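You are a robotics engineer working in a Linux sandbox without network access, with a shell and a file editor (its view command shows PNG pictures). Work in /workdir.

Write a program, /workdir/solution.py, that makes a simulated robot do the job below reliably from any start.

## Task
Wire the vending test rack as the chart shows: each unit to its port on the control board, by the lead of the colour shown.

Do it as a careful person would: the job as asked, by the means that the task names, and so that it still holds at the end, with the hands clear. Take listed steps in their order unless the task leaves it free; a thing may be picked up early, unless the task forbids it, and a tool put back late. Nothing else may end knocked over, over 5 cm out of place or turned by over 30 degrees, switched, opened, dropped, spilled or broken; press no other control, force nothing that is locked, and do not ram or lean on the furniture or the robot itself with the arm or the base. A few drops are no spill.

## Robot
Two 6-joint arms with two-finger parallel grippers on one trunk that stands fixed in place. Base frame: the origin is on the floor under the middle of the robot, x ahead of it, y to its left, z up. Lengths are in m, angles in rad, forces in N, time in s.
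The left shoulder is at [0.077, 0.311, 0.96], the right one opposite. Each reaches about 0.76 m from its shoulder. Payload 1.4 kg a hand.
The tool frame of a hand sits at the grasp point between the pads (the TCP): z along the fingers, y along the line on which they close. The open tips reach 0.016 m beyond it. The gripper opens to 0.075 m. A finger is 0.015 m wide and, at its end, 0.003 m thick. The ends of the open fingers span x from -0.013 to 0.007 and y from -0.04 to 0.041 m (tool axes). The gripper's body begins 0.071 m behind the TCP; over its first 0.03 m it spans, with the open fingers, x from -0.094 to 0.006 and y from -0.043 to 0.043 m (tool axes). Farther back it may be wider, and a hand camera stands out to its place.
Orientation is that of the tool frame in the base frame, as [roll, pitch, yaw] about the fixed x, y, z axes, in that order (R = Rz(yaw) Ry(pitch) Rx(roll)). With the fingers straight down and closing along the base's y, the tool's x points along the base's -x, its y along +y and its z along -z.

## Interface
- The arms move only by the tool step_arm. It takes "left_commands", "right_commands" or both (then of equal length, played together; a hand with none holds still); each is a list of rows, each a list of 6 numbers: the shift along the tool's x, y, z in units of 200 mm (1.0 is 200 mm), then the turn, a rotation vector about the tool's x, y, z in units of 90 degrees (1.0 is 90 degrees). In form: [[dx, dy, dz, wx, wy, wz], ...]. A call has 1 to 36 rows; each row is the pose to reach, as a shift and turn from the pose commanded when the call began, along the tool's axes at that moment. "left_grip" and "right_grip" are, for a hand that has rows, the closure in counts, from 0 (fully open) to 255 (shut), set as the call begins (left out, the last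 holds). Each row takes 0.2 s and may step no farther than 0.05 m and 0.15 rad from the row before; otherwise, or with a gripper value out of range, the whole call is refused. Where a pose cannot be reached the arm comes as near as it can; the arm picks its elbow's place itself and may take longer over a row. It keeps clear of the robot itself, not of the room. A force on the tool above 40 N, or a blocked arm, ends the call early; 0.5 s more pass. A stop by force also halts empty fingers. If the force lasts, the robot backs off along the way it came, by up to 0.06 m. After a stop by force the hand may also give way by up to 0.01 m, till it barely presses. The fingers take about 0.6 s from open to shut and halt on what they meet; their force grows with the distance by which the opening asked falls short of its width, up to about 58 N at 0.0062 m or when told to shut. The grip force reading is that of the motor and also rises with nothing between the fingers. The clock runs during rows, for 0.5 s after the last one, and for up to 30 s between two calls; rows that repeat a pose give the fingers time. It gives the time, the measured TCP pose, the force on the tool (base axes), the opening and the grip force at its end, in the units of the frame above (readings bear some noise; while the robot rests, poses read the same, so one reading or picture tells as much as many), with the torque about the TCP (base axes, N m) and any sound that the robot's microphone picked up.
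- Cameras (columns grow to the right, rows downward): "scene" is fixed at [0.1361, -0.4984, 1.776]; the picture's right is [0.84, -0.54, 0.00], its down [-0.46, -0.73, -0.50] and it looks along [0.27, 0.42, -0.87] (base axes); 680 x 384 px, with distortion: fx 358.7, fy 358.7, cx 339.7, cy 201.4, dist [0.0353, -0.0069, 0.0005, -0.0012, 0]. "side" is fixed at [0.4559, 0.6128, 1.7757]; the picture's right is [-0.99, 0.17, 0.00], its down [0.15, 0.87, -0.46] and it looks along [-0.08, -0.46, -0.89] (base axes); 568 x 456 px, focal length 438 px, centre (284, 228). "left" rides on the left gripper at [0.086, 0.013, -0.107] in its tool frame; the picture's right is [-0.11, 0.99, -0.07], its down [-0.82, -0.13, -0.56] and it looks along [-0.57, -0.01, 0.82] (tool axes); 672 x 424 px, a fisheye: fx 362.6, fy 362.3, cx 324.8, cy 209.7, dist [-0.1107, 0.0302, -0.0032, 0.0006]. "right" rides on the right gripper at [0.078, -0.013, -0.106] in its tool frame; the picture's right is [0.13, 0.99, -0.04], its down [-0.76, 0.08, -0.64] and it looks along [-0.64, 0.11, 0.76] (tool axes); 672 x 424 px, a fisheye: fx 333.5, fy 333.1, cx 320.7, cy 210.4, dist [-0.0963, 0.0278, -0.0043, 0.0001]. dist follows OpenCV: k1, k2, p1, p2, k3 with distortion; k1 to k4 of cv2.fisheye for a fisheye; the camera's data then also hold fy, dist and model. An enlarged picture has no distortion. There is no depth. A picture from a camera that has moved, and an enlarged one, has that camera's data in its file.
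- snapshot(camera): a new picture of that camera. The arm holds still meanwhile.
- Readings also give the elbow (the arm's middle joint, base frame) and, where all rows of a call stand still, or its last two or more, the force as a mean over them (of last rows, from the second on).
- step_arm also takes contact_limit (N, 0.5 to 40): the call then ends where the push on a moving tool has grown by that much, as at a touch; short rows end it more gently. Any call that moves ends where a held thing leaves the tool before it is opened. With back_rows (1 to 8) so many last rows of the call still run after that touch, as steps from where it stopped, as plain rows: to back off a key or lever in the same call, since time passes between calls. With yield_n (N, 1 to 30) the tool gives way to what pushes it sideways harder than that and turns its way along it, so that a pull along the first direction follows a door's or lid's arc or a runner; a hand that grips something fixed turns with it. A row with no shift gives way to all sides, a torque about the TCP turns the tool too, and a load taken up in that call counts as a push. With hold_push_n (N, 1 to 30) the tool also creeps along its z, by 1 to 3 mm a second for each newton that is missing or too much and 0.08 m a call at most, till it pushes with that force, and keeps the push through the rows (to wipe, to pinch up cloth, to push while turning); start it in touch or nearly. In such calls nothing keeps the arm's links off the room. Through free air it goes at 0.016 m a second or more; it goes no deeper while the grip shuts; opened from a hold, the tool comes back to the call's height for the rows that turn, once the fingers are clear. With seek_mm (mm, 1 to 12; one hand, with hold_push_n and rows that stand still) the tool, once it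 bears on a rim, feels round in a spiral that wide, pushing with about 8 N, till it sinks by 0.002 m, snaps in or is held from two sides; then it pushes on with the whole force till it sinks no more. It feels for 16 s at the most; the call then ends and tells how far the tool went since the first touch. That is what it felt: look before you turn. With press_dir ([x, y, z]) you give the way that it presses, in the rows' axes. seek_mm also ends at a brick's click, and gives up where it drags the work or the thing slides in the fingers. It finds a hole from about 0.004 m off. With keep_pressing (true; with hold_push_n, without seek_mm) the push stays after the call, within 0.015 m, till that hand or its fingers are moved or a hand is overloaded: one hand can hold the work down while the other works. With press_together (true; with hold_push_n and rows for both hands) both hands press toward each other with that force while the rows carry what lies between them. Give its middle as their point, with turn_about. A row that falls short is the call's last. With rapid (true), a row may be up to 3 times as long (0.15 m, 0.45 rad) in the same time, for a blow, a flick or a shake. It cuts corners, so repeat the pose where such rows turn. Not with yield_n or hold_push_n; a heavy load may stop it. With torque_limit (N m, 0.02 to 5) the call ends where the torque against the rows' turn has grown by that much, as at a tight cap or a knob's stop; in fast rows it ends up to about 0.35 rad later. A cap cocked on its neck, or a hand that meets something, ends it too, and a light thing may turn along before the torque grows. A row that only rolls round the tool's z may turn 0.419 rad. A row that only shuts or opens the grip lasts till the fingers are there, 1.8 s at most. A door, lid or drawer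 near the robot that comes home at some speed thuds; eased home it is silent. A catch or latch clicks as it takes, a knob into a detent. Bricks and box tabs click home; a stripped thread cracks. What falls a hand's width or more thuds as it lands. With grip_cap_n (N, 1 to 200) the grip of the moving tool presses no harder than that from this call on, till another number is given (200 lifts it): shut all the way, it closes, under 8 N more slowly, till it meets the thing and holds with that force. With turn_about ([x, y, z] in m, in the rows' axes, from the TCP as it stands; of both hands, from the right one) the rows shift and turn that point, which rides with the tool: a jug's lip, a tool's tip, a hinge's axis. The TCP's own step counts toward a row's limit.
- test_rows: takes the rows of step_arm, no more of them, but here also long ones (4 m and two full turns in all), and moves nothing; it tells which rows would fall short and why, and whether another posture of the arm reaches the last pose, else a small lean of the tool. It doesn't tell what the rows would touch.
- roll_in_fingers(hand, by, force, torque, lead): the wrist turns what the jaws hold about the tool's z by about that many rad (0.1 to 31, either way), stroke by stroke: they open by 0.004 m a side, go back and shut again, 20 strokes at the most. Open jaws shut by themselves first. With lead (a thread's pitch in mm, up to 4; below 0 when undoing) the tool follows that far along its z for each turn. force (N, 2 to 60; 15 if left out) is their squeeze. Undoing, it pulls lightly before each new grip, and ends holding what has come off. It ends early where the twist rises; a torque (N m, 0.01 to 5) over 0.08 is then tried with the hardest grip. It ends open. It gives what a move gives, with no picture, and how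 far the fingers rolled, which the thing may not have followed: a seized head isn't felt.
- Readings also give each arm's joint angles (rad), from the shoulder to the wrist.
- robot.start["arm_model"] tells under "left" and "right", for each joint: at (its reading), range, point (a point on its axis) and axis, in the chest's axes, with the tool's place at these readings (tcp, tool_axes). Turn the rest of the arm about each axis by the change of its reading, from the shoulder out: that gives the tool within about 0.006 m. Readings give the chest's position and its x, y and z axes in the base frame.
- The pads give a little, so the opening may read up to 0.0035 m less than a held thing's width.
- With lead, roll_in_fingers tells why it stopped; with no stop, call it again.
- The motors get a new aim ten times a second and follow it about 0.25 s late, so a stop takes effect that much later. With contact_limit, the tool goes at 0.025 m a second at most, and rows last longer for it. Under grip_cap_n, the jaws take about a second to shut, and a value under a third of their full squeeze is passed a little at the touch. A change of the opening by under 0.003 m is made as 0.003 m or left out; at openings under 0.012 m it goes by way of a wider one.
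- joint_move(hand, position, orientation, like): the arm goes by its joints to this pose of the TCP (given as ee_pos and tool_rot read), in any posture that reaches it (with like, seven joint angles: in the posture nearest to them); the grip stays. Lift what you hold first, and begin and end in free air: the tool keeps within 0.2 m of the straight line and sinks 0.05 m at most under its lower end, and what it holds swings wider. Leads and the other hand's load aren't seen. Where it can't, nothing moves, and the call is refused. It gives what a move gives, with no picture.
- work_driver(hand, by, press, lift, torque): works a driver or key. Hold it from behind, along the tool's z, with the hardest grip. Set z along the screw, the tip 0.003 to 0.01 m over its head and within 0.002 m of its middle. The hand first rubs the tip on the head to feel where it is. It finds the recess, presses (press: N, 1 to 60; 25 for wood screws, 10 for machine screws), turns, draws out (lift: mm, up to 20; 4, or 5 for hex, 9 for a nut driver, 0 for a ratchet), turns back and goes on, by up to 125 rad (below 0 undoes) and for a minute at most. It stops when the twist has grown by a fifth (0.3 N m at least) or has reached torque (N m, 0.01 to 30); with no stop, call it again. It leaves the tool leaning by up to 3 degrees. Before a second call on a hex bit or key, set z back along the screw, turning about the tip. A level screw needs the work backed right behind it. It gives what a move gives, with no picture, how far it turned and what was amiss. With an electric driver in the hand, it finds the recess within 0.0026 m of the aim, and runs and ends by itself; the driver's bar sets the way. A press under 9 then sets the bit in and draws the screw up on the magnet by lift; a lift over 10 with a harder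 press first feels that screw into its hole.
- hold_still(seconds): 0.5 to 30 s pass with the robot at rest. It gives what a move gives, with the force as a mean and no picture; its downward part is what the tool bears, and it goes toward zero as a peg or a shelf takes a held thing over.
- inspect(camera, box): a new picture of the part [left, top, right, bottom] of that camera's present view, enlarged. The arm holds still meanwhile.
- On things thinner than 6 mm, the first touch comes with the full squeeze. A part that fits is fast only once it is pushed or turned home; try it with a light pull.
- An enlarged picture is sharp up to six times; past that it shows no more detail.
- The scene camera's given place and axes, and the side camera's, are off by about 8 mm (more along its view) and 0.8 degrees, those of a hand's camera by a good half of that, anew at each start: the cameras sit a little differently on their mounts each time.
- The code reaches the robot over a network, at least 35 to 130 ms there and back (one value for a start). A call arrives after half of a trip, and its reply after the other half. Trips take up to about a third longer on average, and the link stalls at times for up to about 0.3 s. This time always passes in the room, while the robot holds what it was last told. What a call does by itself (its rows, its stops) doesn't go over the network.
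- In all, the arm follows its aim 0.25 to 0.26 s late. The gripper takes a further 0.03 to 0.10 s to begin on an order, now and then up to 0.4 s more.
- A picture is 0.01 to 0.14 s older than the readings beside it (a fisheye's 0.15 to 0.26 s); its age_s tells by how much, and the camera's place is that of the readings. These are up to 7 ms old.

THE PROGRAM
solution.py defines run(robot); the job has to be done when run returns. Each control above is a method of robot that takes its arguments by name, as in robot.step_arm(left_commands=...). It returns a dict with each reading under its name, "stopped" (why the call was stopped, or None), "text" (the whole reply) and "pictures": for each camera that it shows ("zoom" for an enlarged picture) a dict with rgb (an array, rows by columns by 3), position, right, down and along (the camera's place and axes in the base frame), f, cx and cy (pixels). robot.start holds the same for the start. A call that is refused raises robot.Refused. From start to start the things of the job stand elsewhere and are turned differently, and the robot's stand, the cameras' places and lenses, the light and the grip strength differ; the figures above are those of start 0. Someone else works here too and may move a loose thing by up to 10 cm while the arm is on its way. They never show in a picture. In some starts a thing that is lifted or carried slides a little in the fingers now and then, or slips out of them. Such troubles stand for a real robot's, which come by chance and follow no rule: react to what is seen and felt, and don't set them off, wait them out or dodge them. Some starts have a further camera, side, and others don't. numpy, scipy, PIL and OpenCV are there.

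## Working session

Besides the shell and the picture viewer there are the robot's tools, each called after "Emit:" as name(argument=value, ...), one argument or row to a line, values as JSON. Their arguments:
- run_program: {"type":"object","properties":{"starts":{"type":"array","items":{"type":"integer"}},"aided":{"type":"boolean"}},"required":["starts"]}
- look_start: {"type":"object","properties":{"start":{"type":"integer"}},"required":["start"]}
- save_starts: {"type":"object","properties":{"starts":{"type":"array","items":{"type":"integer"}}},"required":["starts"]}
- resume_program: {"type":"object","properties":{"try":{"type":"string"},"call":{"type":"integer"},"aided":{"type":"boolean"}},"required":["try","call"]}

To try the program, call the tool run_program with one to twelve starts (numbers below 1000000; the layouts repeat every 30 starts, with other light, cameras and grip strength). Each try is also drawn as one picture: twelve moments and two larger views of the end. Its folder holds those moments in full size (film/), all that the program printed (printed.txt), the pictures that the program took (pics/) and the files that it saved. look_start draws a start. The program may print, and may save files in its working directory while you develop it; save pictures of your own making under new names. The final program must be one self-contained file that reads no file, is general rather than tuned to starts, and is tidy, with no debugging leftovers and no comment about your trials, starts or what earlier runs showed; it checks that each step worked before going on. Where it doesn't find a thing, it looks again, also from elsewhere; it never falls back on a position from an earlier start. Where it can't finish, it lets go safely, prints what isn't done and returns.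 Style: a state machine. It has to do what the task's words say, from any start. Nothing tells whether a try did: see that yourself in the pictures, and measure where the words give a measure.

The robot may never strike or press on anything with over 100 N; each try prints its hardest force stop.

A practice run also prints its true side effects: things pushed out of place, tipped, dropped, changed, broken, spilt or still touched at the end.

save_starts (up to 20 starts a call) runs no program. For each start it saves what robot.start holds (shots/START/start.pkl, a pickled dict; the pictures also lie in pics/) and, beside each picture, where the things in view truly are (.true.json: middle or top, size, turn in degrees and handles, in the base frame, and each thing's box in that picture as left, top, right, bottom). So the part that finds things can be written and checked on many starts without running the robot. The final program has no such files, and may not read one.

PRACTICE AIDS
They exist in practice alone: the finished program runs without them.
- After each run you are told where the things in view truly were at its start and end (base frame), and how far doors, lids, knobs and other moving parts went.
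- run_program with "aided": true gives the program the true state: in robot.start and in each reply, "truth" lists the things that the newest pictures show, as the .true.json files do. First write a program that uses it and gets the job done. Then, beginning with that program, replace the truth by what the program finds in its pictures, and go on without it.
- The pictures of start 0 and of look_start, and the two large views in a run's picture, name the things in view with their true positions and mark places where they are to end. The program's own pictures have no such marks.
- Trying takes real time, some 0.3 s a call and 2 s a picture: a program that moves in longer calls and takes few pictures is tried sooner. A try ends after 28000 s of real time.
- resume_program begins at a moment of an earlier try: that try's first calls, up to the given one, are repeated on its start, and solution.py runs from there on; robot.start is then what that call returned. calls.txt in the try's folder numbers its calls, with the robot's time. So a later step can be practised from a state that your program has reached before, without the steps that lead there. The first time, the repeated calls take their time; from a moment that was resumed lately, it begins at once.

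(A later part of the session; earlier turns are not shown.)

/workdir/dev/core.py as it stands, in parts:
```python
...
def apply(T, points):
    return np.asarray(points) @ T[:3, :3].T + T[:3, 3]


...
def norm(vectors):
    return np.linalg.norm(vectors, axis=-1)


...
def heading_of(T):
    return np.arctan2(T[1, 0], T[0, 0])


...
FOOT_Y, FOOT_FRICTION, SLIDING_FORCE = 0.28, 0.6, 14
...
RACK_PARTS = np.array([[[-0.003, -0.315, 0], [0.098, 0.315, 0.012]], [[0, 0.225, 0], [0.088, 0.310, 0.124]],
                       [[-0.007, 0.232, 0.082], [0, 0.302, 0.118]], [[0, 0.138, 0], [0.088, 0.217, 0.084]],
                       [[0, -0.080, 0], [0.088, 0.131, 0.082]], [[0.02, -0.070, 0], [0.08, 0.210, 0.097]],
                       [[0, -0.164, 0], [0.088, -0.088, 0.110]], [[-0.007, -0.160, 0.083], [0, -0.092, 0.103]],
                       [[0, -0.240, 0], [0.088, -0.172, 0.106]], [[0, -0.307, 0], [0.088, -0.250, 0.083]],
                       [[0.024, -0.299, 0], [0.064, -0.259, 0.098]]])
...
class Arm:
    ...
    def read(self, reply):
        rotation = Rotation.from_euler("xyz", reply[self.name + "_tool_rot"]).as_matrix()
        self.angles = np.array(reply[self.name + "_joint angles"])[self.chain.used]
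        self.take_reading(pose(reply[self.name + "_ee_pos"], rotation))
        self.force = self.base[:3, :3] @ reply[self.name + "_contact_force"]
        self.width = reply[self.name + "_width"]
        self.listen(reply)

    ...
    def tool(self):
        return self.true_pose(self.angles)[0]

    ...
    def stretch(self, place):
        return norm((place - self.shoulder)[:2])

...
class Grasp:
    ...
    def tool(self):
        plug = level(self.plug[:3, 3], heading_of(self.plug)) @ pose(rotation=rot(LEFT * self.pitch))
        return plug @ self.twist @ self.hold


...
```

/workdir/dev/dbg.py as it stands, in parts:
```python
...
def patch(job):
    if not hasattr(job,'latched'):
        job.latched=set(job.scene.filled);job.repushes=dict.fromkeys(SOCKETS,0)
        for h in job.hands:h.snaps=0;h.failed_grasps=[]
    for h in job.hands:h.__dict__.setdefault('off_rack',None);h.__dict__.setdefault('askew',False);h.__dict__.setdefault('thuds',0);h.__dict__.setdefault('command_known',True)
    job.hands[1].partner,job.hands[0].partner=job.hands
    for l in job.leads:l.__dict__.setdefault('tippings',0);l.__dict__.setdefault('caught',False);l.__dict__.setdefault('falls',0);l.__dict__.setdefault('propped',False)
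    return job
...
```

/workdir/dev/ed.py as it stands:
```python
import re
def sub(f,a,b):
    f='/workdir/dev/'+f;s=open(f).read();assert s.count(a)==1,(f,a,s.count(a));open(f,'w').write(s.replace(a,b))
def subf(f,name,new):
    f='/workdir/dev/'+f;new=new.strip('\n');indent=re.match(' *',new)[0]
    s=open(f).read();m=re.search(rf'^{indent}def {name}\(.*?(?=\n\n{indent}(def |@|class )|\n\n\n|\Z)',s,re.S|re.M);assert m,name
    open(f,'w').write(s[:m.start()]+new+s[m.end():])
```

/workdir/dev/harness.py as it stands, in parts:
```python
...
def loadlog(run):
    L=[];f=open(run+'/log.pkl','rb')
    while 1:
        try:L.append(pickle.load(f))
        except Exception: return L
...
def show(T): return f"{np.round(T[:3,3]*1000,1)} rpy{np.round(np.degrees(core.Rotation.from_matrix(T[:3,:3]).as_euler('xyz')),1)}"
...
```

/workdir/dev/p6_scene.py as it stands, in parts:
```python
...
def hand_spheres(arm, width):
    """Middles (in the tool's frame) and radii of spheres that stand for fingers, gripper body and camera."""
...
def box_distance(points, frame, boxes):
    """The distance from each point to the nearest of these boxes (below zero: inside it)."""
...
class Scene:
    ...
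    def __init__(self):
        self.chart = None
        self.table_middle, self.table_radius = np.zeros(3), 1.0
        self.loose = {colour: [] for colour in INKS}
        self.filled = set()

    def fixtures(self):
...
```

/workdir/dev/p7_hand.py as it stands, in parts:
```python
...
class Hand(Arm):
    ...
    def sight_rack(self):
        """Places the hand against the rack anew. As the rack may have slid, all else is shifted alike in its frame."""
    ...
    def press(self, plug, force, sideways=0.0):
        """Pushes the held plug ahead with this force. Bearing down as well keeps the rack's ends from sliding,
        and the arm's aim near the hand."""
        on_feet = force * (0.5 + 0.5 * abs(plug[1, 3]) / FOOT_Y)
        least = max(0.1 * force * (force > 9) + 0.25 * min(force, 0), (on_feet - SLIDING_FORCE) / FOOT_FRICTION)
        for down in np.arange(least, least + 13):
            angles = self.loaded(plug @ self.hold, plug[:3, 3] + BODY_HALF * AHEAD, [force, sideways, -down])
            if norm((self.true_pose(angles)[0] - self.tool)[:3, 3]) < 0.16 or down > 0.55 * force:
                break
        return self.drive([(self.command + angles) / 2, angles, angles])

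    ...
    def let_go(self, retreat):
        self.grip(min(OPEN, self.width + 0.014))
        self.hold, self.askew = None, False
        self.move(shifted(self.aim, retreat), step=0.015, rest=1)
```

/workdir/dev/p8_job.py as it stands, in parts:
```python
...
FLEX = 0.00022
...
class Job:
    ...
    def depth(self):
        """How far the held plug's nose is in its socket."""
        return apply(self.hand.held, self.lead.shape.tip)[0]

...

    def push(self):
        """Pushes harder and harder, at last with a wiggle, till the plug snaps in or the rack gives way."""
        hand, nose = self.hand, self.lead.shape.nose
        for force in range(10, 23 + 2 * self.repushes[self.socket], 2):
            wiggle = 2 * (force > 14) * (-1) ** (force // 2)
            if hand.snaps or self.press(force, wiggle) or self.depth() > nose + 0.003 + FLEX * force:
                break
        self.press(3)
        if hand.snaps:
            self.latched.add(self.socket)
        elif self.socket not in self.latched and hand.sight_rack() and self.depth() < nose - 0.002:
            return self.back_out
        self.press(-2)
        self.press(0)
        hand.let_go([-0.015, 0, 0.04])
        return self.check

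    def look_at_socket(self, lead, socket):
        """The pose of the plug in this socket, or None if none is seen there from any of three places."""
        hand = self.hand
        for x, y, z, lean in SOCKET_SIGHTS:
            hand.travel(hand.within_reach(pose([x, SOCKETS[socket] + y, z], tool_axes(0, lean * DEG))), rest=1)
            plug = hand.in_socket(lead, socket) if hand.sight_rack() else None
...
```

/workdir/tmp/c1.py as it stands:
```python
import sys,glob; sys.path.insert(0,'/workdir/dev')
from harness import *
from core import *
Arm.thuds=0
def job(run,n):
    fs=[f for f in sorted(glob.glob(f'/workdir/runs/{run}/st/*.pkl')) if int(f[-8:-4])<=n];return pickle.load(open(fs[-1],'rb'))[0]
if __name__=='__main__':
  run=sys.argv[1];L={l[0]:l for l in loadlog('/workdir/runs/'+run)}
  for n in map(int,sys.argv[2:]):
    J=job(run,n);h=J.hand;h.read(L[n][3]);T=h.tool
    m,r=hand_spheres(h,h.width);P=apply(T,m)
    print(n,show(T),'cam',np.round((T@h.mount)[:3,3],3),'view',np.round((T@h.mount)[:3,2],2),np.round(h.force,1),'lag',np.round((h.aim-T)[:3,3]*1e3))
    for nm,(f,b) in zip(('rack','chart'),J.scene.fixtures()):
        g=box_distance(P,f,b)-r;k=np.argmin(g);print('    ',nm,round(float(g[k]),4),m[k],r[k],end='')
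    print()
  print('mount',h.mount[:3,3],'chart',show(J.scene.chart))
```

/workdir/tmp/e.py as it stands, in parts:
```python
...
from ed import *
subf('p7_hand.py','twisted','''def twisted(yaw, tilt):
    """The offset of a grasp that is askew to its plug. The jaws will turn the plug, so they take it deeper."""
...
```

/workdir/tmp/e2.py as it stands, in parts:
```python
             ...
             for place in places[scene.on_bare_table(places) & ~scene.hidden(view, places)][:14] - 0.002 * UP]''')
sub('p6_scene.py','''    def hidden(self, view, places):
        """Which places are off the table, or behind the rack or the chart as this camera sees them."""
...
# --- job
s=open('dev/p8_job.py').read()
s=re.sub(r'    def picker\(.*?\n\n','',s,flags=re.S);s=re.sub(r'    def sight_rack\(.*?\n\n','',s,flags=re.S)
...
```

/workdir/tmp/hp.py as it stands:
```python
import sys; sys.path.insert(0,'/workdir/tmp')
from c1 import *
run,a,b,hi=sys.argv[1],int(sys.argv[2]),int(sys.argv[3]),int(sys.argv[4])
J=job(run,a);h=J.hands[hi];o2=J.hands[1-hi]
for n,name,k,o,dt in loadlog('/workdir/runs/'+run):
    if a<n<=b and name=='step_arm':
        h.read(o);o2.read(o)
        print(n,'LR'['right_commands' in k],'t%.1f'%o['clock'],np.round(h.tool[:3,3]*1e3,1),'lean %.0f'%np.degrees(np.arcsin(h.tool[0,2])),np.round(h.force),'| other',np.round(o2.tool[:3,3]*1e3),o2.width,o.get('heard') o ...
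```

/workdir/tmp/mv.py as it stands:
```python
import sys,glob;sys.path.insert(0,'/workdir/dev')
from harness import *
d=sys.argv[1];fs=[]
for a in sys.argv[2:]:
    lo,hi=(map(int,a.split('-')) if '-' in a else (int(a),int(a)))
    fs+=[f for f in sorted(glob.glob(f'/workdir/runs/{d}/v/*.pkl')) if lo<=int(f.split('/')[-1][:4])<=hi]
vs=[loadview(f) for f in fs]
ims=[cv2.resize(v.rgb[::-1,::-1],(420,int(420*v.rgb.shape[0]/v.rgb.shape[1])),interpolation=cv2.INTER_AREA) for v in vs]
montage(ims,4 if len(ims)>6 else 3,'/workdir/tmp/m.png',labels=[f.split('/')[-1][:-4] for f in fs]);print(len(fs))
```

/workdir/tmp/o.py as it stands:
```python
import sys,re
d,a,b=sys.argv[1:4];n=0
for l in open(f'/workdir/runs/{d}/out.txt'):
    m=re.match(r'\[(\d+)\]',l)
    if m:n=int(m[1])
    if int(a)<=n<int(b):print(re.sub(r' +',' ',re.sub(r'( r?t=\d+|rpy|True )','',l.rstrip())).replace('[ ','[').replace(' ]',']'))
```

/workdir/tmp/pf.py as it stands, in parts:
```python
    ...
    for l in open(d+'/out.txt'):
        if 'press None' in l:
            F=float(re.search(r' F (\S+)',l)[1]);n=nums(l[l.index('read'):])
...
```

```bash
cd /workdir && python3 tmp/o.py 066_start38 298 322 | grep -vE "plan_grasp None|LOCATE|CHOOSE" | cut -c1-170; echo; python3 tmp/o.py 066_start38 489 545 | grep -vE "plan_grasp None|LOCATE|CHOOSE" | cut -c1-170; python3 tmp/mv.py 066_start38 303-308 492-496 515-530
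```

```text
[298] CARRY yellow None
 measure_hold w 0.0169 [-11.1 0.7 11.6] [-179.3 48.2 -178.9]
[301] LAY_DOWN yellow None
 sight_rack W [541.4 23.9 728.] [0.1 -0.1 -0.8]
[308] PLAN yellow None ([-71.5 313.9 10.] [0. -14. -8.], [-36.6 203.5 7.] [0. 0. 9.])
 plan_grasp (twist -2.4] [13. 0. -45.] hold [-10.3 0. 11.] [180. 40. 180.] open 0.040 plug [-35.3 204.3 7.6] [2.8 3.6 8.], [-70. 67. 7.] [0. 0. 0.])
[308] PICK yellow None
 confirm ([-39.8 203.8 7.2] [0.1 0.3 9.3], 0.96)
 settle False [5.5 0.3 14.2]
[311] WITHDRAW yellow None
 sight_rack W [541.4 23.9 727.8] [0.1 -0.1 -0.8]
[317] PLAN yellow None ([-71.5 313.9 10.] [0. -14. -8.], [-36.6 203.5 7.] [0. 0. 9.])
 plan_grasp (twist -2.5] [0. 0. -35.] hold [-11.7 0. 9.6] [180. 47. 180.] open 0.040 plug [-37.3 204.4 7.1] [1.2 4.4 8.2], [-70. 67. 7.] [0. 0. 0.])
[317] PICK yellow None
 confirm ([-38.3 204.1 8.7] [-0.3 0.1 9.4], 0.94)
 settle [2.4 0.4 4.2]
 confirm ([-39. 203.8 7.8] [-0.2 0.6 9.4], 0.85)
 settle False [5.2 -0.7 15.9]

 sight_rack W [560.3 22.5 729.] [0. 0.1 -0.6]
[493] PLAN white COINS ([239.2 -241.7 7.] [0. 0. 4.], [244.5 -311.7 7.] [0. 0. 4.])
[493] PLAN_DRAG white None
 plan_grasp (twist -1.7] [0. 0. 28.] hold [-11.5 0. 9.8] [180. 46. 180.] open 0.034 plug [163.1 -320.3 3.5] [0. 0. 3.8], [20. -400. 12.] [0. 0. 1.9])
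[503] DRAG white None ([239.2 -241.7 7.] [0. 0. 4.], [244.5 -311.7 7.] [0. 0. 4.])
 settle [0.7 -0.1 -0.]
 pull [13. -391. 36.]
[516] SET_ASIDE white None
 pull [13. -392. 27.]
 sight_rack False W [560.3 22.5 729.] [0. 0.1 -0.6]
 sight_rack False W [560.3 22.5 729.] [0. 0.1 -0.6]
 sight_rack False W [560.3 22.5 729.] [0. 0.1 -0.6]
 confirm ([-63.9 -294.4 6.5] [-0.8 2.8 -21.2], 0.38)
 confirm ([-74.9 -184.1 7.9] [-2.1 0.6 -77.2], 0.36)
 confirm ([-10.3 -220.3 11.1] [0.3 -8.6 25.8], 0.76)
 confirm ([40.2 -384.5 4.6] [-0.1 -2.5 180.], 0.37)
 confirm ([139.8 -376.3 7.7] [-0.4 1.7 135.4], 0.26)
 confirm ([184.5 -383.3 7.8] [0.3 0. 174.5], 0.27)
 confirm ([358.8 -377.9 6.2] [-3.8 1.5 -18.6], 0.40)
 !! right None thud [-8.3 -468. 253.4] [-179.7 25.6 -170.3] [-1.1 0.8 0.7]
 confirm ([-38.5 -306.3 6.5] [-1.5 10.8 162.], 0.46)
 confirm ([-85.4 -211. 7.1] [0.8 -0.2 -101.], 0.41)
 confirm ([-43.4 -79.4 8.1] [0. 0. 80.2], 0.00)
 confirm ([-47.8 -99.5 8.2] [0. 0. -100.8], 0.00)
 confirm ([-61. -169.9 6.9] [-2.2 -2.6 -159.6], 0.17)
 confirm ([-43.8 -27.9 6.8] [-0.4 -4. -165.2], 0.34)
 confirm ([-34.6 23.6 7.2] [-0.9 2.7 -99.5], 0.42)
 confirm ([-27.1 71.6 10.6] [1.4 15. -94.1], 0.30)
11
```

View /workdir/tmp/m.png

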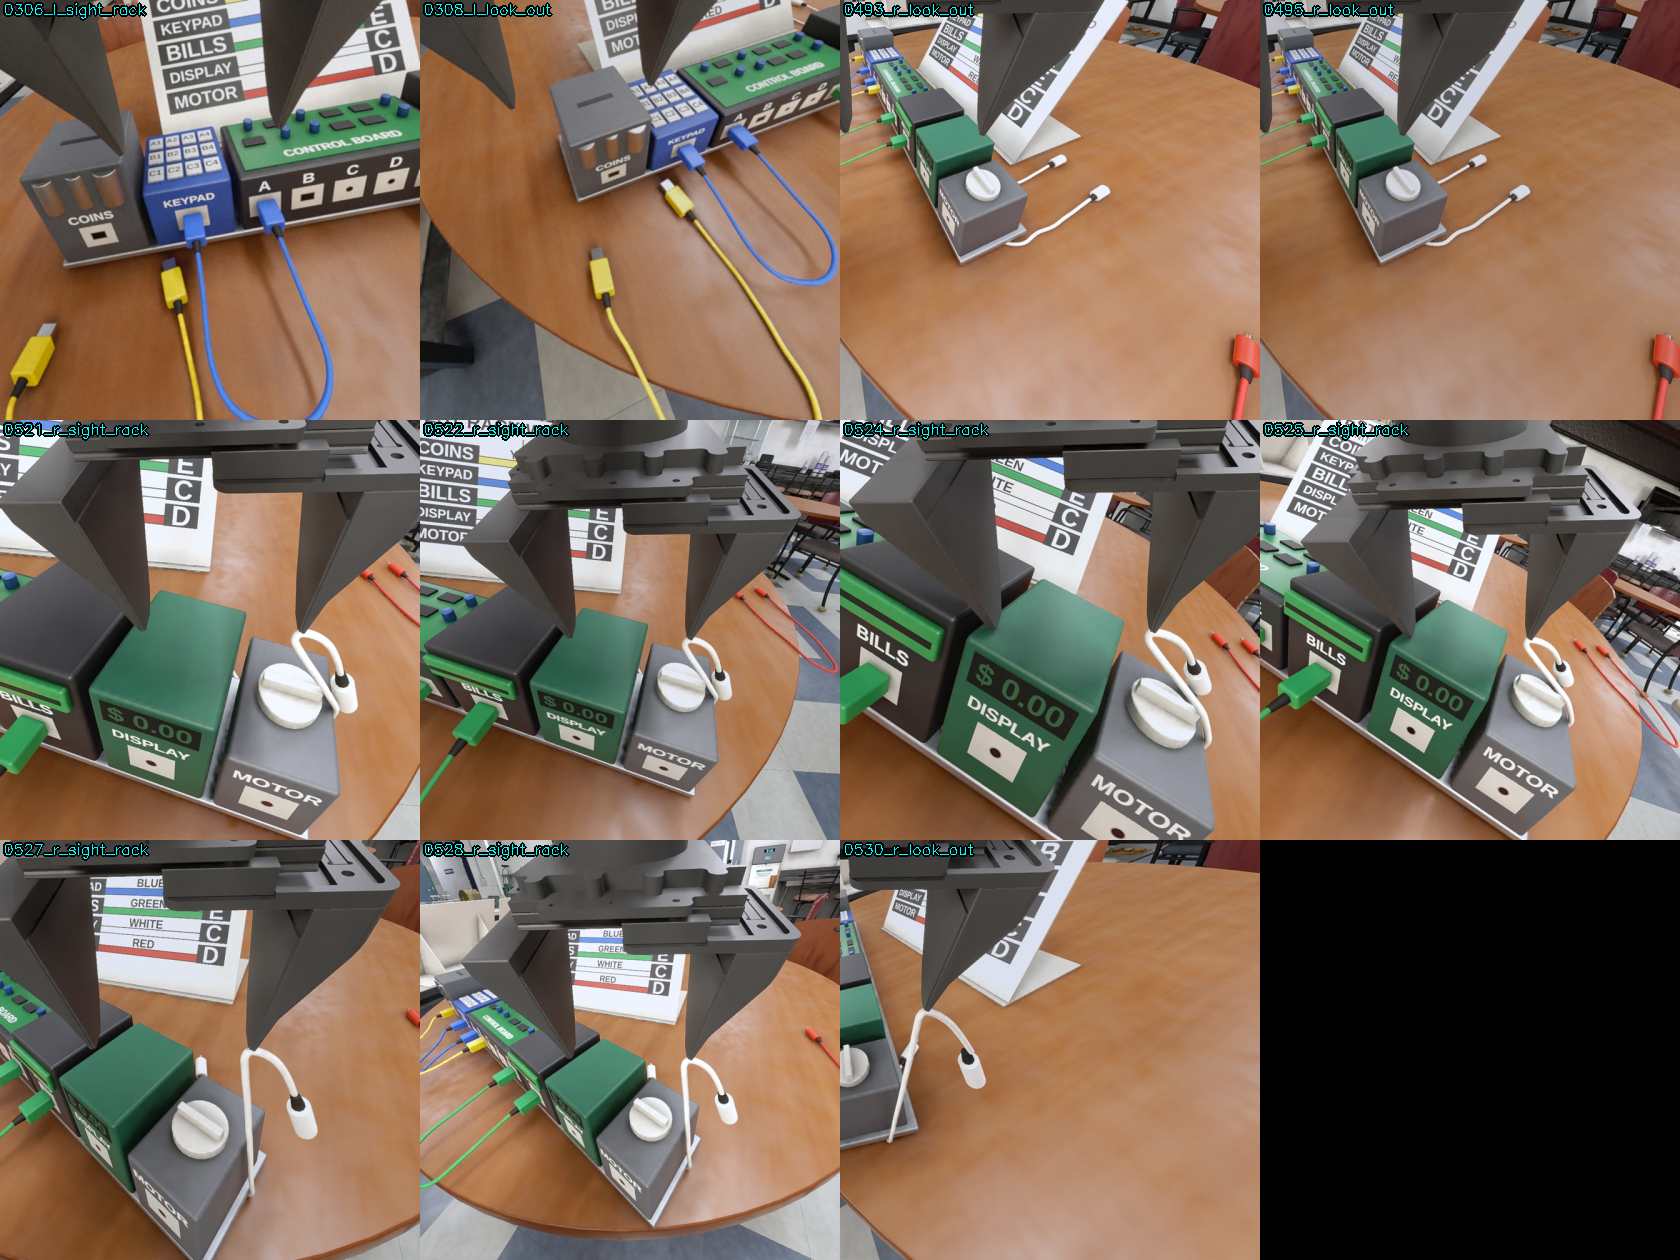

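```bash
cd /workdir/tmp && cat > dg.py <<'E'
from c1 import *
import re
for pat in sys.argv[1:]:
  for d in sorted(glob.glob(f'/workdir/runs/{pat}*')):
    run=d.split('/')[-1];txt=open(d+'/out.txt').read();ms=list(re.finditer(r'\[(\d+)\][^\n]* DRAG (\w+) \w+ ([^\n]*)\n(.*?)\n\[\d+\][^\n]* CHOOSE_LEAD \w+ \w+ ([^\n]*)',txt,re.S))
    L=loadlog(d) if ms else None
    for m in ms:
        n0=int(m[1]);J=job(run,n0);h=J.hand;G=J.grasp.tool()
        P=[np.array([a.split() for a in re.findall(r'\[([^\]]*)\] rpy',s)],float) for s in(m[3],m[5])]
        g=[l for l in L if n0<l[0]<n0+9 and l[2].get(h.name+'_grip',0)>245]
        if not g: print(run[:3]+run[9:],n0,m[2][0],'withdrawn',re.findall(r'settle (.*)',m[4]));continue
        h.read([l for l in L if l[0]==g[0][0]-1][0][3]);e=np.round((h.tool-G)[:3,3]*1e3).astype(int);h.read(g[0][3])
        ws=[round(l[3][h.name+'_width']*1e4) for l in L if g[0][0]<=l[0]<g[0][0]+4 and l[1]=='step_arm']
        print(run[:3],run[9:],n0,m[2][0],'s%.2f'%h.stretch(G[:3,3]),'y%.0f'%np.degrees(heading_of(J.grasp.twist)),'l%.0f'%np.degrees(np.arcsin(J.grasp.hold[0,2])),*e,'w',*ws,'moved %d'%norm(P[1]-P[0]).max() if P[0].shape==P[1].shape and len(P[0]) else '')
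E
python3 dg.py 059 066 | paste - - ; cd ..; for s in 66 126; do n=$(grep -m1 " UNPROP white" runs/066_start$s/out.txt | sed 's/^\[\([0-9]*\).*/\1/'); python3 tmp/o.py 066_start$s $((n-12)) $((n+75)) | awk '/tip_rack/{printf "%s:%s ",$2,$3;next}{print}' | cut -c1-400 | head -16; echo; done
```

```text
059 349 208 y s0.64 y15 l46 -3 0 -3 w 17 17 17 17 moved 115	059 349 438 r s0.63 y0 l46 -4 1 -6 w 14 14 10 10 moved 115
059 353 313 w s0.62 y0 l40 -4 1 -4 w 7 7 7 7 moved 137	059 353 436 r s0.65 y-15 l46 -2 2 -4 w 15 15 15 15 moved 140
059 359 400 r s0.64 y-28 l46 -2 1 -1 w 0 0 0 0 moved 120	066 1 334 w s0.62 y15 l40 0 0 -2 w 14 14 14 12 moved 137
066 100 295 w s0.66 y0 l46 -3 0 -3 w 0 0 0 0 moved 129	066 100 473 r s0.65 y-15 l46 -3 0 -2 w 15 15 15 15 moved 134
066 126 549 w s0.37 y15 l40 -1 -1 2 w 18 18 18 18 moved 91	066 306 476 w s0.41 y15 l46 -2 -1 1 w 24 24 24 24 moved 36
066 38 207 y s0.63 y0 l46 -2 0 -2 w 16 16 16 16 moved 103	066 38 503 w s0.64 y28 l46 -1 1 -1 w 11 9 11 11 moved 231
066 38 803 r s0.64 y-15 l46 -5 3 -6 w 15 15 15 15 moved 104	066 6 559 w s0.41 y28 l40 -1 0 3 w 14 14 14 14 moved 81
066 66 284 y s0.61 y0 l40 -4 1 -3 w 9 9 9 9 moved 83	066 66 673 w s0.41 y28 l40 -2 -1 3 w 20 20 20 21 moved 60
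066 66 755 w s0.61 y-15 l40 -3 1 -3 w 16 16 16 16 moved 73	066 68 232 y s0.63 y0 l46 -2 -2 -2 w 0 0 0 0 moved 125
06668 477 w withdrawn ['False [ 6.8 -1.3  8.5]']	066 68 509 w s0.60 y40 l40 1 2 6 w 0 0 0 0 moved 7
066 68 568 w s0.60 y28 l40 3 -8 6 w 0 0 0 0 moved 0	066 68 599 w s0.60 y40 l40 3 -1 5 w 0 0 0 0 moved 0
06668 630 w withdrawn ['False [ 7.2 -2.9 10.6]']	066 68 648 w s0.60 y40 l40 3 0 3 w 0 0 0 0 moved 0
066 68 679 w s0.60 y40 l40 1 -1 6 w 0 0 0 0 moved 183	066 68 852 r s0.63 y-28 l40 -2 0 0 w 0 0 0 0 moved 157
066 70 294 w s0.65 y0 l46 -4 0 -2 w 0 0 0 0 moved 135	066 70 465 r s0.64 y-15 l46 -2 0 -2 w 5 3 3 3 moved 130
066 98 230 y s0.62 y0 l40 -3 -1 -1 w 15 15 15 15 moved 74	066 98 260 y s0.60 y0 l40 -2 0 -1 w 13 13 13 13 moved 34
066 98 455 w s0.60 y40 l40 2 -1 6 w 0 0 0 0 moved 0	066 98 530 w s0.61 y40 l40 1 -4 6 w 0 0 0 0 moved 0
066 98 618 r s0.62 y-15 l40 -4 0 -4 w 18 18 18 18 moved 105	
[689] UNPROP white None
 pull [83. -421. 28.]
9.0:[97. 10.0:[96.1 11.0:[94.4 12.0:[93. 13.0:[91.3 14.0:[88.8 14.0:[87.4 15.0:[85.6 16.0:[82.1 16.0:[79.6 16.0:[77.3 16.0:[73.9 16.0:[71.7 16.0:[70.1 17.0:[68.6 18.0:[65.8 18.0:[64.9 19.0:[61.8 19.0:[61. 20.0:[59.8 21.0:[59.3  pull [90. -550. 34.]
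 sight_rack False W [527.9 36.3 737.7] [-0. 0.1 -0.1]
 sight_rack W [558. 30.6 733.4] [-0. 0.2 6.4]
[733] SET_ASIDE white None
 pull [17. -391. 21.]
[741] CHOOSE_LEAD white None ([179.7 -287.1 7.] [0. 0. 19.], [125. -319.6 8.] [0. 5. -135.])
[741] LOCATE white None
 sight_rack W [556.6 31.2 733.9] [0.1 0.2 6.9]
[745] PLAN white None ([179.7 -287.1 7.] [0. 0. 19.], [125. -319.6 8.] [0. 5. -135.])
 plan_grasp None
 plan_grasp None
 plan_grasp None
 plan_grasp None
[745] PLAN_DRAG white None

[549] DRAG white None ([116. -304. 7.] [0. 1. 14.], [65.1 -325.7 7.] [0. -1. 90.])
 settle [0.6 -0.2 1.4]
 pull [13. -392. 39.]
[560] UNPROP white None
 pull [80. -426. 29.]
9.0:[95.1 10.0:[93.6 11.0:[89.6 11.0:[86.8 11.0:[84.8 11.0:[84.1 12.0:[79.3 12.0:[75.1 12.0:[71.7 12.0:[70.9 13.0:[68.8 13.0:[67.7 14.0:[66.1 15.0:[63.4 15.0:[61.7 16.0:[60.8 17.0:[65.5  pull [87. -547. 26.]
 sight_rack False W [492.8 91.2 742.7] [-0. 0.1 -3.2]
 sight_rack W [515. 86.2 739.5] [-0. 0.1 1.6]
[599] SET_ASIDE white None
 pull [16. -391. 23.]
[607] CHOOSE_LEAD white None ([172.1 -339.2 7.] [0. 1. 40.], [145.6 -369.7 7.] [0. 0. 27.])
[607] LOCATE white None
 sight_rack W [513.3 86.4 739.9] [-0. 0.1 1.9]
[611] PLAN white None ([172.1 -339.2 7.] [0. 1. 40.], [145.6 -369.7 7.] [0. 0. 27.])
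 plan_grasp (twist [-13. 0. 12.] hold [-10.3 0. 11.] [180. 40. 180.] open 0.036 plug [168.9 -342.1 6.] [-1. -2.2 40.6], [-70. -245. 7.] [0. 0. -14.3])
[611] PICK white None
```

```bash
cd /workdir; python3 tmp/hp.py 066_start66 696 735 0 | cut -c1-110 | awk 'NR%3==1||NR>22'; python3 tmp/mv.py 066_start66 668-673 727-745 770-790
```

```text
697 L t745.4 [ 97.7 250.  126.1] lean 32 [17. -2.  1.] | other [  83. -422.   28.] 0.002 
700 L t747.7 [ 96.1 250.6 126.1] lean 33 [11.  1.  1.] | other [  83. -422.   28.] 0.002 
703 L t750.0 [ 91.3 251.3 129.5] lean 32 [12. -0.  2.] | other [  81. -422.   29.] 0.002 
706 L t752.5 [ 85.6 251.  132.7] lean 32 [14. -2.  2.] | other [  79. -423.   29.] 0.002 
709 L t754.8 [ 77.3 250.5 137.2] lean 32 [11. -1.  3.] | other [  78. -424.   28.] 0.002 
712 L t757.1 [ 70.1 250.3 140.6] lean 32 [3. 1. 2.] | other [  78. -424.   28.] 0.002 
715 L t759.5 [ 64.9 250.4 143. ] lean 33 [11. -2.  3.] | other [  76. -425.   27.] 0.002 
718 L t761.8 [ 59.8 250.1 144.6] lean 33 [ 5. -1.  3.] | other [  75. -425.   25.] 0.002 
719 L t762.6 [ 59.3 249.4 145.1] lean 33 [ 7. -0.  3.] | other [  74. -426.   25.] 0.002 
720 R t763.4 [ 58.  249.2 145.3] lean 33 [7. 0. 4.] | other [  77. -443.   18.] 0.0021 
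721 R t764.2 [ 57.7 249.4 145.4] lean 33 [ 7. -0.  5.] | other [  85. -462.   19.] 0.002 
722 R t765.0 [ 56.9 249.2 145.7] lean 32 [ 8. -1.  1.] | other [  91. -484.   27.] 0.002 
723 R t765.7 [ 56.9 249.2 145.6] lean 32 [7. 0. 2.] | other [  90. -526.   34.] 0.002 
724 R t766.5 [ 57.  249.2 145.6] lean 32 [7. 1. 2.] | other [  90. -550.   34.] 0.002 
725 L t770.7 [109.6 248.1 120.3] lean 32 [-2. -0.  0.] | other [  90. -551.   35.] 0.002 
726 L t771.8 [111.2 248.2 183.5] lean 33 [-10.   2.  -3.] | other [  90. -551.   35.] 0.002 
727 L t775.6 [-73.2 162.3 198.9] lean 22 [ 2. -1.  1.] | other [  90. -551.   35.] 0.002 
730 L t777.7 [-87.7  49.9 161.1] lean 35 [0. 1. 1.] | other [  90. -550.   34.] 0.002 
733 L t781.3 [-251.1  414.9  259.8] lean 20 [-1. -1. -1.] | other [  91. -550.   34.] 0.002 
734 R t782.3 [-251.3  415.1  259.8] lean 20 [-1. -1. -2.] | other [  88. -524.   25.] 0.002 
735 R t783.3 [-251.2  415.   259.8] lean 20 [-1. -2. -2.] | other [  90. -498.   25.] 0.002 
11
```

View /workdir/tmp/m.png

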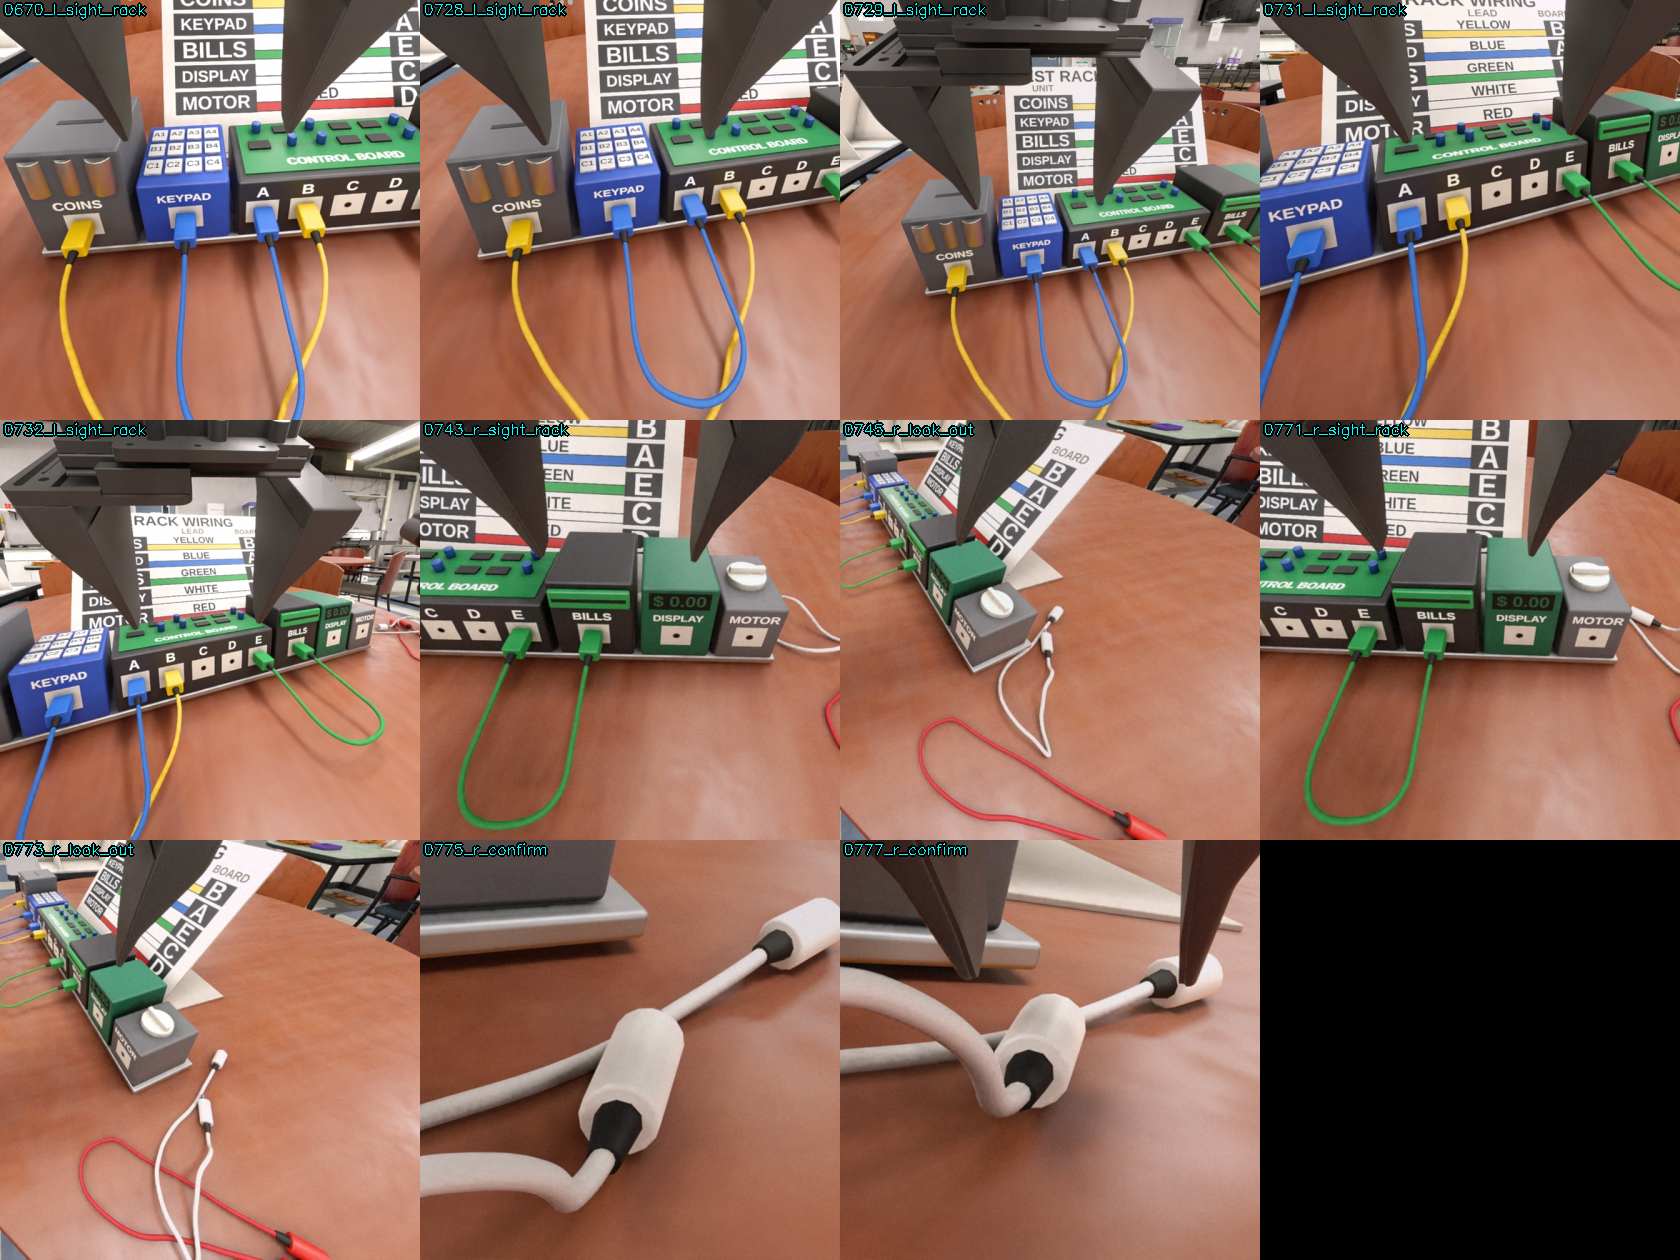

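```bash
cd /workdir && for s in 66 126; do n=$(grep -m1 " ALIGN white" runs/066_start$s/out.txt | sed 's/^\[\([0-9]*\).*/\1/'); python3 tmp/o.py 066_start$s $((n-1)) $((n+42)) | sed -e 's/press None//' -e 's/ w 0.01.*//' | cut -c1-130; echo; done
```

```text
[839] ALIGN white DISPLAY
 measure_hold
 sight_rack [-27.4 -207.3 46.6] [-0.1 -0.6 -0.2]
 sight_rack [-26.7 -207.2 46.2] [-0.1 -0.2 -0.2]
[844] ENTER white DISPLAY ([-104.6 -16.9 9.] [0. -9. -26.], [-26.2 -208.2 45.] [0. 0. 0.])
  F 3 read [-12.2 -0.7 2.1] enc [-19.6 -207.4 46.6] [0.1 0.1 -0.1]
  F 6 read [-9.6 -0.7 2.] enc [-16.5 -208.1 46.8] [-0.2 -0.2 -0.2]
 sight_rack [-18.3 -207. 45.8] [-0.2 -0.3 0.]
[848] PUSH white DISPLAY
  F 10 read [-12.8 -0.9 3.3] enc [-16.7 -207.9 46.1] [-0.2 -0.5 -0.1]
  F 12 read [-18.1 -0.9 -0.9] enc [-15.2 -208.1 47.] [-0.4 -0.3 -0.2]
  F 14 read [-14.1 -0.5 -0.5] enc [-9.5 -208.1 47.2] [-0.4 -1.1 -0.4]
  F 16 read [-11.7 -1.3 -3.2] enc [4.5 -204.7 46.9] [-0. -2.8 -0.1]
  F 3 read [-6.1 0.8 0.1] enc [2.4 -207.3 45.] [0. 0.5 0.]
 sight_rack [-16.5 -206.1 46.1] [-0. 0.5 -2.3]
[854] BACK_OUT white DISPLAY
  F -4 read [-3.2 -0.4 2.8] enc [-18.3 -206.4 44.3] [-0.1 0.7 0.1]
  F -8 read [-0.9 -0.1 0.1] enc [-62. -208.4 21.8] [-0.5 9.2 0.1]
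[857] ALIGN white DISPLAY
 measure_hold
 sight_rack [-27.4 -208.7 49.] [-0.1 -0.3 -0.3]
 sight_rack [-26.3 -207.8 48.5] [-0.1 -0.4 -0.1]
 sight_rack [-25.1 -207.8 44.1] [-0.1 0.1 -0.1]
 sight_rack [-25.6 -207.7 43.8] [-0.1 0.2 -0.1]
 sight_rack [-24.1 -206.5 45.] [0.2 0. 0.2]
[868] ENTER white DISPLAY ([-123.3 -33.2 9.] [-0. -8. -57.], [-22.6 -207.9 44.] [0. 0. 1.])
  F 3 read [-7.4 -0.2 1.6] enc [-20.3 -207.3 47.7] [-0. -0. -0.1]
  F 6 read [-9.1 -1.5 -0.3] enc [-19.4 -208.6 48.3] [-0.1 -0.3 -0.3]
 sight_rack [-21.1 -206.4 47.5] [-0.1 -0.3 0.1]
  F 9 read [-8.6 0. -2.4] enc [-18.1 -208.1 46.7] [-0. -0.4 -0.1]
 sight_rack [-19.1 -206.8 46.] [-0.1 -0.5 0.]
[874] PUSH white DISPLAY
  F 10 read [-8.4 -0.5 2.7] enc [-17.6 -206.8 45.1] [-0. -0.1 0.]
  F 12 read [-13.9 -1. 0.9] enc [-16.5 -207.7 45.9] [-0. 0. -0.1]
  F 14 read [-12.8 -0.3 -0.9] enc [-13.5 -207.9 46.6] [-0.1 -0.4 0.1]
  F 16 read [-12.4 -1.5 -4.4] enc [-0.9 -203.9 46.6] [0.7 -2.7 0.6]
  F 3 read [-0.4 0.7 -1.] enc [-3.4 -206.7 44.7] [0.2 0.7 0.1]
 sight_rack [-16.3 -206.4 46.1] [0.2 0.6 -1.6]
[880] BACK_OUT white DISPLAY
  F -4 read [7.2 1.1 0.6] enc [-17.9 -205.1 44.1] [-0.1 0.7 -0.3]
  F -8 read [-0.3 0.4 0.8] enc [-60.6 -205.9 19.2] [-0.2 9.6 0.]

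[678] ALIGN white DISPLAY
 measure_hold
 sight_rack [-28.3 -206.9 46.4] [0.2 0.1 0.2]
 sight_rack [-27. -206.3 45.1] [0.2 0.1 0.2]
[683] ENTER white DISPLAY ([-78.5 30.2 7.] [0. 0. 81.], [-27.6 -207.7 45.] [0. -1. -0.])
  F 3 read [-4.3 -1.7 0.5] enc [-18.2 -206.9 47.8] [-0.1 -0.3 -0.]
  F 6 read [-15.9 -2.8 1.1] enc [-17. -207.6 47.8] [-0.2 -0.1 -0.1]
 sight_rack [-19.5 -206.6 46.8] [-0.3 -0. 0.2]
[687] PUSH white DISPLAY
  F 10 read [-9.6 0.6 1.7] enc [-16.1 -206.8 47.1] [-0.1 -0.5 0.]
  F 12 read [-16.3 -1.1 2.3] enc [-14.8 -207.2 47.3] [-0.1 -0.6 0.]
  F 14 read [-14.3 0.7 1.3] enc [-14.2 -207.5 47.6] [-0.2 -0.5 -0.2]
  F 16 read [-6.1 -0.1 -4.1] enc [-3.4 -206.2 49.7] [0.6 -2.4 -0.6]
  F 3 read [-9.1 -1.2 2.6] enc [-6.2 -205.8 47.3] [0.1 -0.1 0.1]
 sight_rack [-15.6 -206.5 47.6] [0. -0.1 -1.3]
[693] BACK_OUT white DISPLAY
  F -4 read [1.4 1.2 2.4] enc [-17.7 -204.8 46.9] [-0. 0. 0.2]
  F -8 read [6.7 1.4 -0.6] enc [-20.2 -202.2 46.5] [0.1 0.3 0.7]
[696] ALIGN white DISPLAY
 measure_hold
 sight_rack [-32.5 -209.3 46.1] [-0.5 0.7 -0.1]
 sight_rack [-28. -207.4 49.] [-0.1 -0.2 -0.1]
 sight_rack [-26.1 -205.8 45.7] [-0.1 -0.3 0.4]
 sight_rack [-23.9 -205.8 45.7] [0.3 -0.1 0.4]
 sight_rack [-23.4 -206.5 45.7] [0.1 0. 0.1]
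[707] ENTER white DISPLAY ([-82.6 31. 7.] [0. 0. 86.], [-27. -208.3 45.] [-0. -1. -1.])
  F 3 read [-3.7 -0.2 -0.3] enc [-18.8 -207.2 48.8] [0.1 -0.5 -0.2]
  F 6 read [-7.4 -1.5 -0.9] enc [-16.8 -207.2 48.1] [-0.1 -0.4 -0.2]
 sight_rack [-19.1 -206.6 46.8] [-0.2 -0.3 -0.1]
[711] PUSH white DISPLAY
  F 10 read [-9. 0.6 -0.9] enc [-18. -207.1 47.8] [-0. -0.6 -0.1]
  F 12 read [-12.2 -0.1 0.1] enc [-14.9 -207.3 47.2] [-0.2 -0.7 -0.3]
  F 14 read [-10.8 0.2 -2.] enc [-12. -207.6 47.4] [-0. -0.9 -0.3]
  F 16 read [-14.4 -3.8 -4.4] enc [-3.1 -207. 48.6] [0.7 -1.6 -0.5]
  F 3 read [-7.2 -1. 0.4] enc [-5.4 -206.3 46.7] [0.3 0.1 0.3]
 sight_rack [-15.2 -206.6 47.1] [0.2 0.1 -1.]
[717] BACK_OUT white DISPLAY
  F -4 read [9.1 1.3 -1.6] enc [-17.6 -202.6 46.9] [0.2 0.5 0.3]
  F -8 read [-1.4 0.1 -0.] enc [-55.7 -211.7 25.9] [-1.7 7.7 1.2]
```

```bash
cd /workdir/dev && python3 - <<'E'
from ed import *
sub('p6_scene.py',"        self.filled = set()\n","        self.filled, self.sliding_force = set(), SLIDING_FORCE\n")
sub('p7_hand.py',"""        on_feet = force * (0.5 + 0.5 * abs(plug[1, 3]) / FOOT_Y)
        least = max(0.1 * force * (force > 9) + 0.25 * min(force, 0), (on_feet - SLIDING_FORCE) / FOOT_FRICTION)
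""","""        too_much = force * (0.5 + 0.5 * abs(plug[1, 3]) / FOOT_Y) - self.scene.sliding_force
        least = max(0.1 * force * (force > 9) + 0.25 * min(force, 0), too_much / FOOT_FRICTION)
""")
subf('p8_job.py','push','''
    def push(self):
        """Pushes harder and harder, at last with a wiggle, till the plug snaps in. If the rack gives way first,
        later pushes bear down more."""
        hand, nose, scene = self.hand, self.lead.shape.nose, self.scene
        for force in range(10, 23 + 2 * self.repushes[self.socket], 2):
            wiggle = 2 * (force > 14) * (-1) ** (force // 2)
            if hand.snaps or self.press(force, wiggle):
                break
            if not hand.snaps and self.depth() > nose + 0.003 + FLEX * force:
                scene.sliding_force = max(scene.sliding_force - 2.5, SLIDING_FORCE - 5)
                break
        self.press(3)
        if hand.snaps:
            self.latched.add(self.socket)
        elif self.socket not in self.latched and hand.sight_rack() and self.depth() < nose - 0.002:
            return self.back_out
        self.press(-2)
        self.press(0)
        hand.let_go([-0.015, 0, 0.04])
        return self.check
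''')
sub('dbg.py',"    job.hands[1].partner,job.hands[0].partner=job.hands\n","    job.hands[1].partner,job.hands[0].partner=job.hands;job.scene.__dict__.setdefault('sliding_force',14)\n")
E
sh build.sh; cd ../tmp; cat > ct.py <<'E'
from c1 import *
for run,n0 in (('066_start98',455),('066_start98',530),('066_start68',477),('066_start68',509),('066_start68',630),('066_start68',648),('066_start38',503),('065_start38',844)):
    J=job(run,n0);h=J.hand;G=J.grasp.tool();L=loadlog('/workdir/runs/'+run)
    print(run,n0,'spot',show(J.grasp.plug),'open',J.grasp.opening,show(J.grasp.twist)[-5:])
    o=''
    for l in L:
        if n0+1<l[0]<n0+7:
            if 'right_grip' in l[2]:break
            h.read(l[3]);o+=f' {np.round((h.tool-G)[:3,3]*1e3)}F{np.round(h.force)}'
    m,r=hand_spheres(h,J.grasp.opening);P=apply(h.tool,m);g=box_distance(P,np.eye(4),RACK_PARTS)-r
    print('  ',o);print('  ',*[f'{g[k]*1e3:.0f}@{np.round(m[k]*1e3)}->{np.round(P[k]*1e3)}' for k in np.argsort(g)[:3]],'table %.0f'%((P[:,2]-r)[r>0].min()*1e3))
E
python3 ct.py | sed -e 's/\.\( \|\]\)/\1/g' | tr -s ' '
```

```text
066_start98 455 spot [ 125.5 -322.3 3.5] rpy[ 0 0 -0.5] open 0.025 40]
 [ 4 -1 9]F[10 -0 0] [ 4 -1 8]F[ 5 -1 1] [ 2 -1 7]F[ 4 -1 1] [ 2 -1 6]F[ 7 -2 3]
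 9@[ 6 19 0]->[ 107 -317 14] 10@[ 6 22 -10]->[ 100 -318 21] 14@[ 6 25 -20]->[ 93 -320 29] table 21
066_start98 530 spot [ 130.1 -320.2 3.5] rpy[ 0 0 -1.4] open 0.034 40]
 [ 3 -4 8]F[ 2 -1 2] [ 1 -3 7]F[-15 1 3] [ 1 -4 6]F[-8 1 5]
 10@[ 6 26 -10]->[ 101 -315 22] 10@[ 6 23 0]->[ 108 -314 14] 11@[ 6 29 -20]->[ 94 -317 29] table 21
066_start68 477 spot [ 142.7 -321.5 3.5] rpy[0 0 3.9] open 0.034 28]
 [ 7 -1 13]F[-15 1 3]
 8@[ 6 41 -58]->[ 82 -315 63] 8@[ 6 37 -45]->[ 92 -314 54] 10@[-16 22 -93]->[ 86 -334 105] table 22
066_start68 509 spot [ 124 -320.7 3.5] rpy[0 0 4] open 0.025 40]
 [-0 0 7]F[-4 1 2] [1 2 6]F[11 -2 3]
 6@[ 6 19 0]->[ 104 -313 14] 9@[ 6 22 -10]->[ 97 -316 21] 11@[ 6 17 8]->[ 109 -311 8] table 18
066_start68 630 spot [ 133.2 -319.4 3.5] rpy[0 0 6.9] open 0.034 28]
 [ 7 -3 15]F[11 -2 0]
 9@[ 6 33 -32]->[ 92 -315 47] 9@[ 6 37 -45]->[ 82 -316 56] 10@[ 6 41 -58]->[ 73 -317 65] table 25
066_start68 648 spot [ 124.1 -322.2 3.5] rpy[0 0 1.1] open 0.025 40]
 [ 3 -2 5]F[-2 1 4] [ 3 -0 3]F[-8 -0 5]
 7@[ 6 22 -10]->[ 99 -318 19] 9@[ 6 19 0]->[ 107 -316 11] 13@[-16 22 -93]->[ 70 -341 96] table 15
066_start38 503 spot [ 163.1 -320.3 3.5] rpy[0 0 3.8] open 0.034 28]
 [ 1 -0 4]F[-5 1 -0] [-1 1 -1]F[ 6 -2 3]
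 6@[-16 22 -93]->[ 94 -336 87] 8@[ 6 41 -58]->[ 93 -314 47] 11@[ 6 42 -70]->[ 85 -318 56] table 12
065_start38 844 spot [ 139.9 -321.9 3.5] rpy[0 0 1.3] open 0.034 28]
 [ 5 -3 7]F[-5 1 2] [ 4 -3 4]F[-8 1 1] [ 1 -5 -1]F[-4 0 3]
 8@[-16 22 -93]->[ 71 -339 87] 9@[ 6 29 -20]->[ 101 -315 20] 9@[-44 22 -93]->[ 88 -330 107] table 12
```

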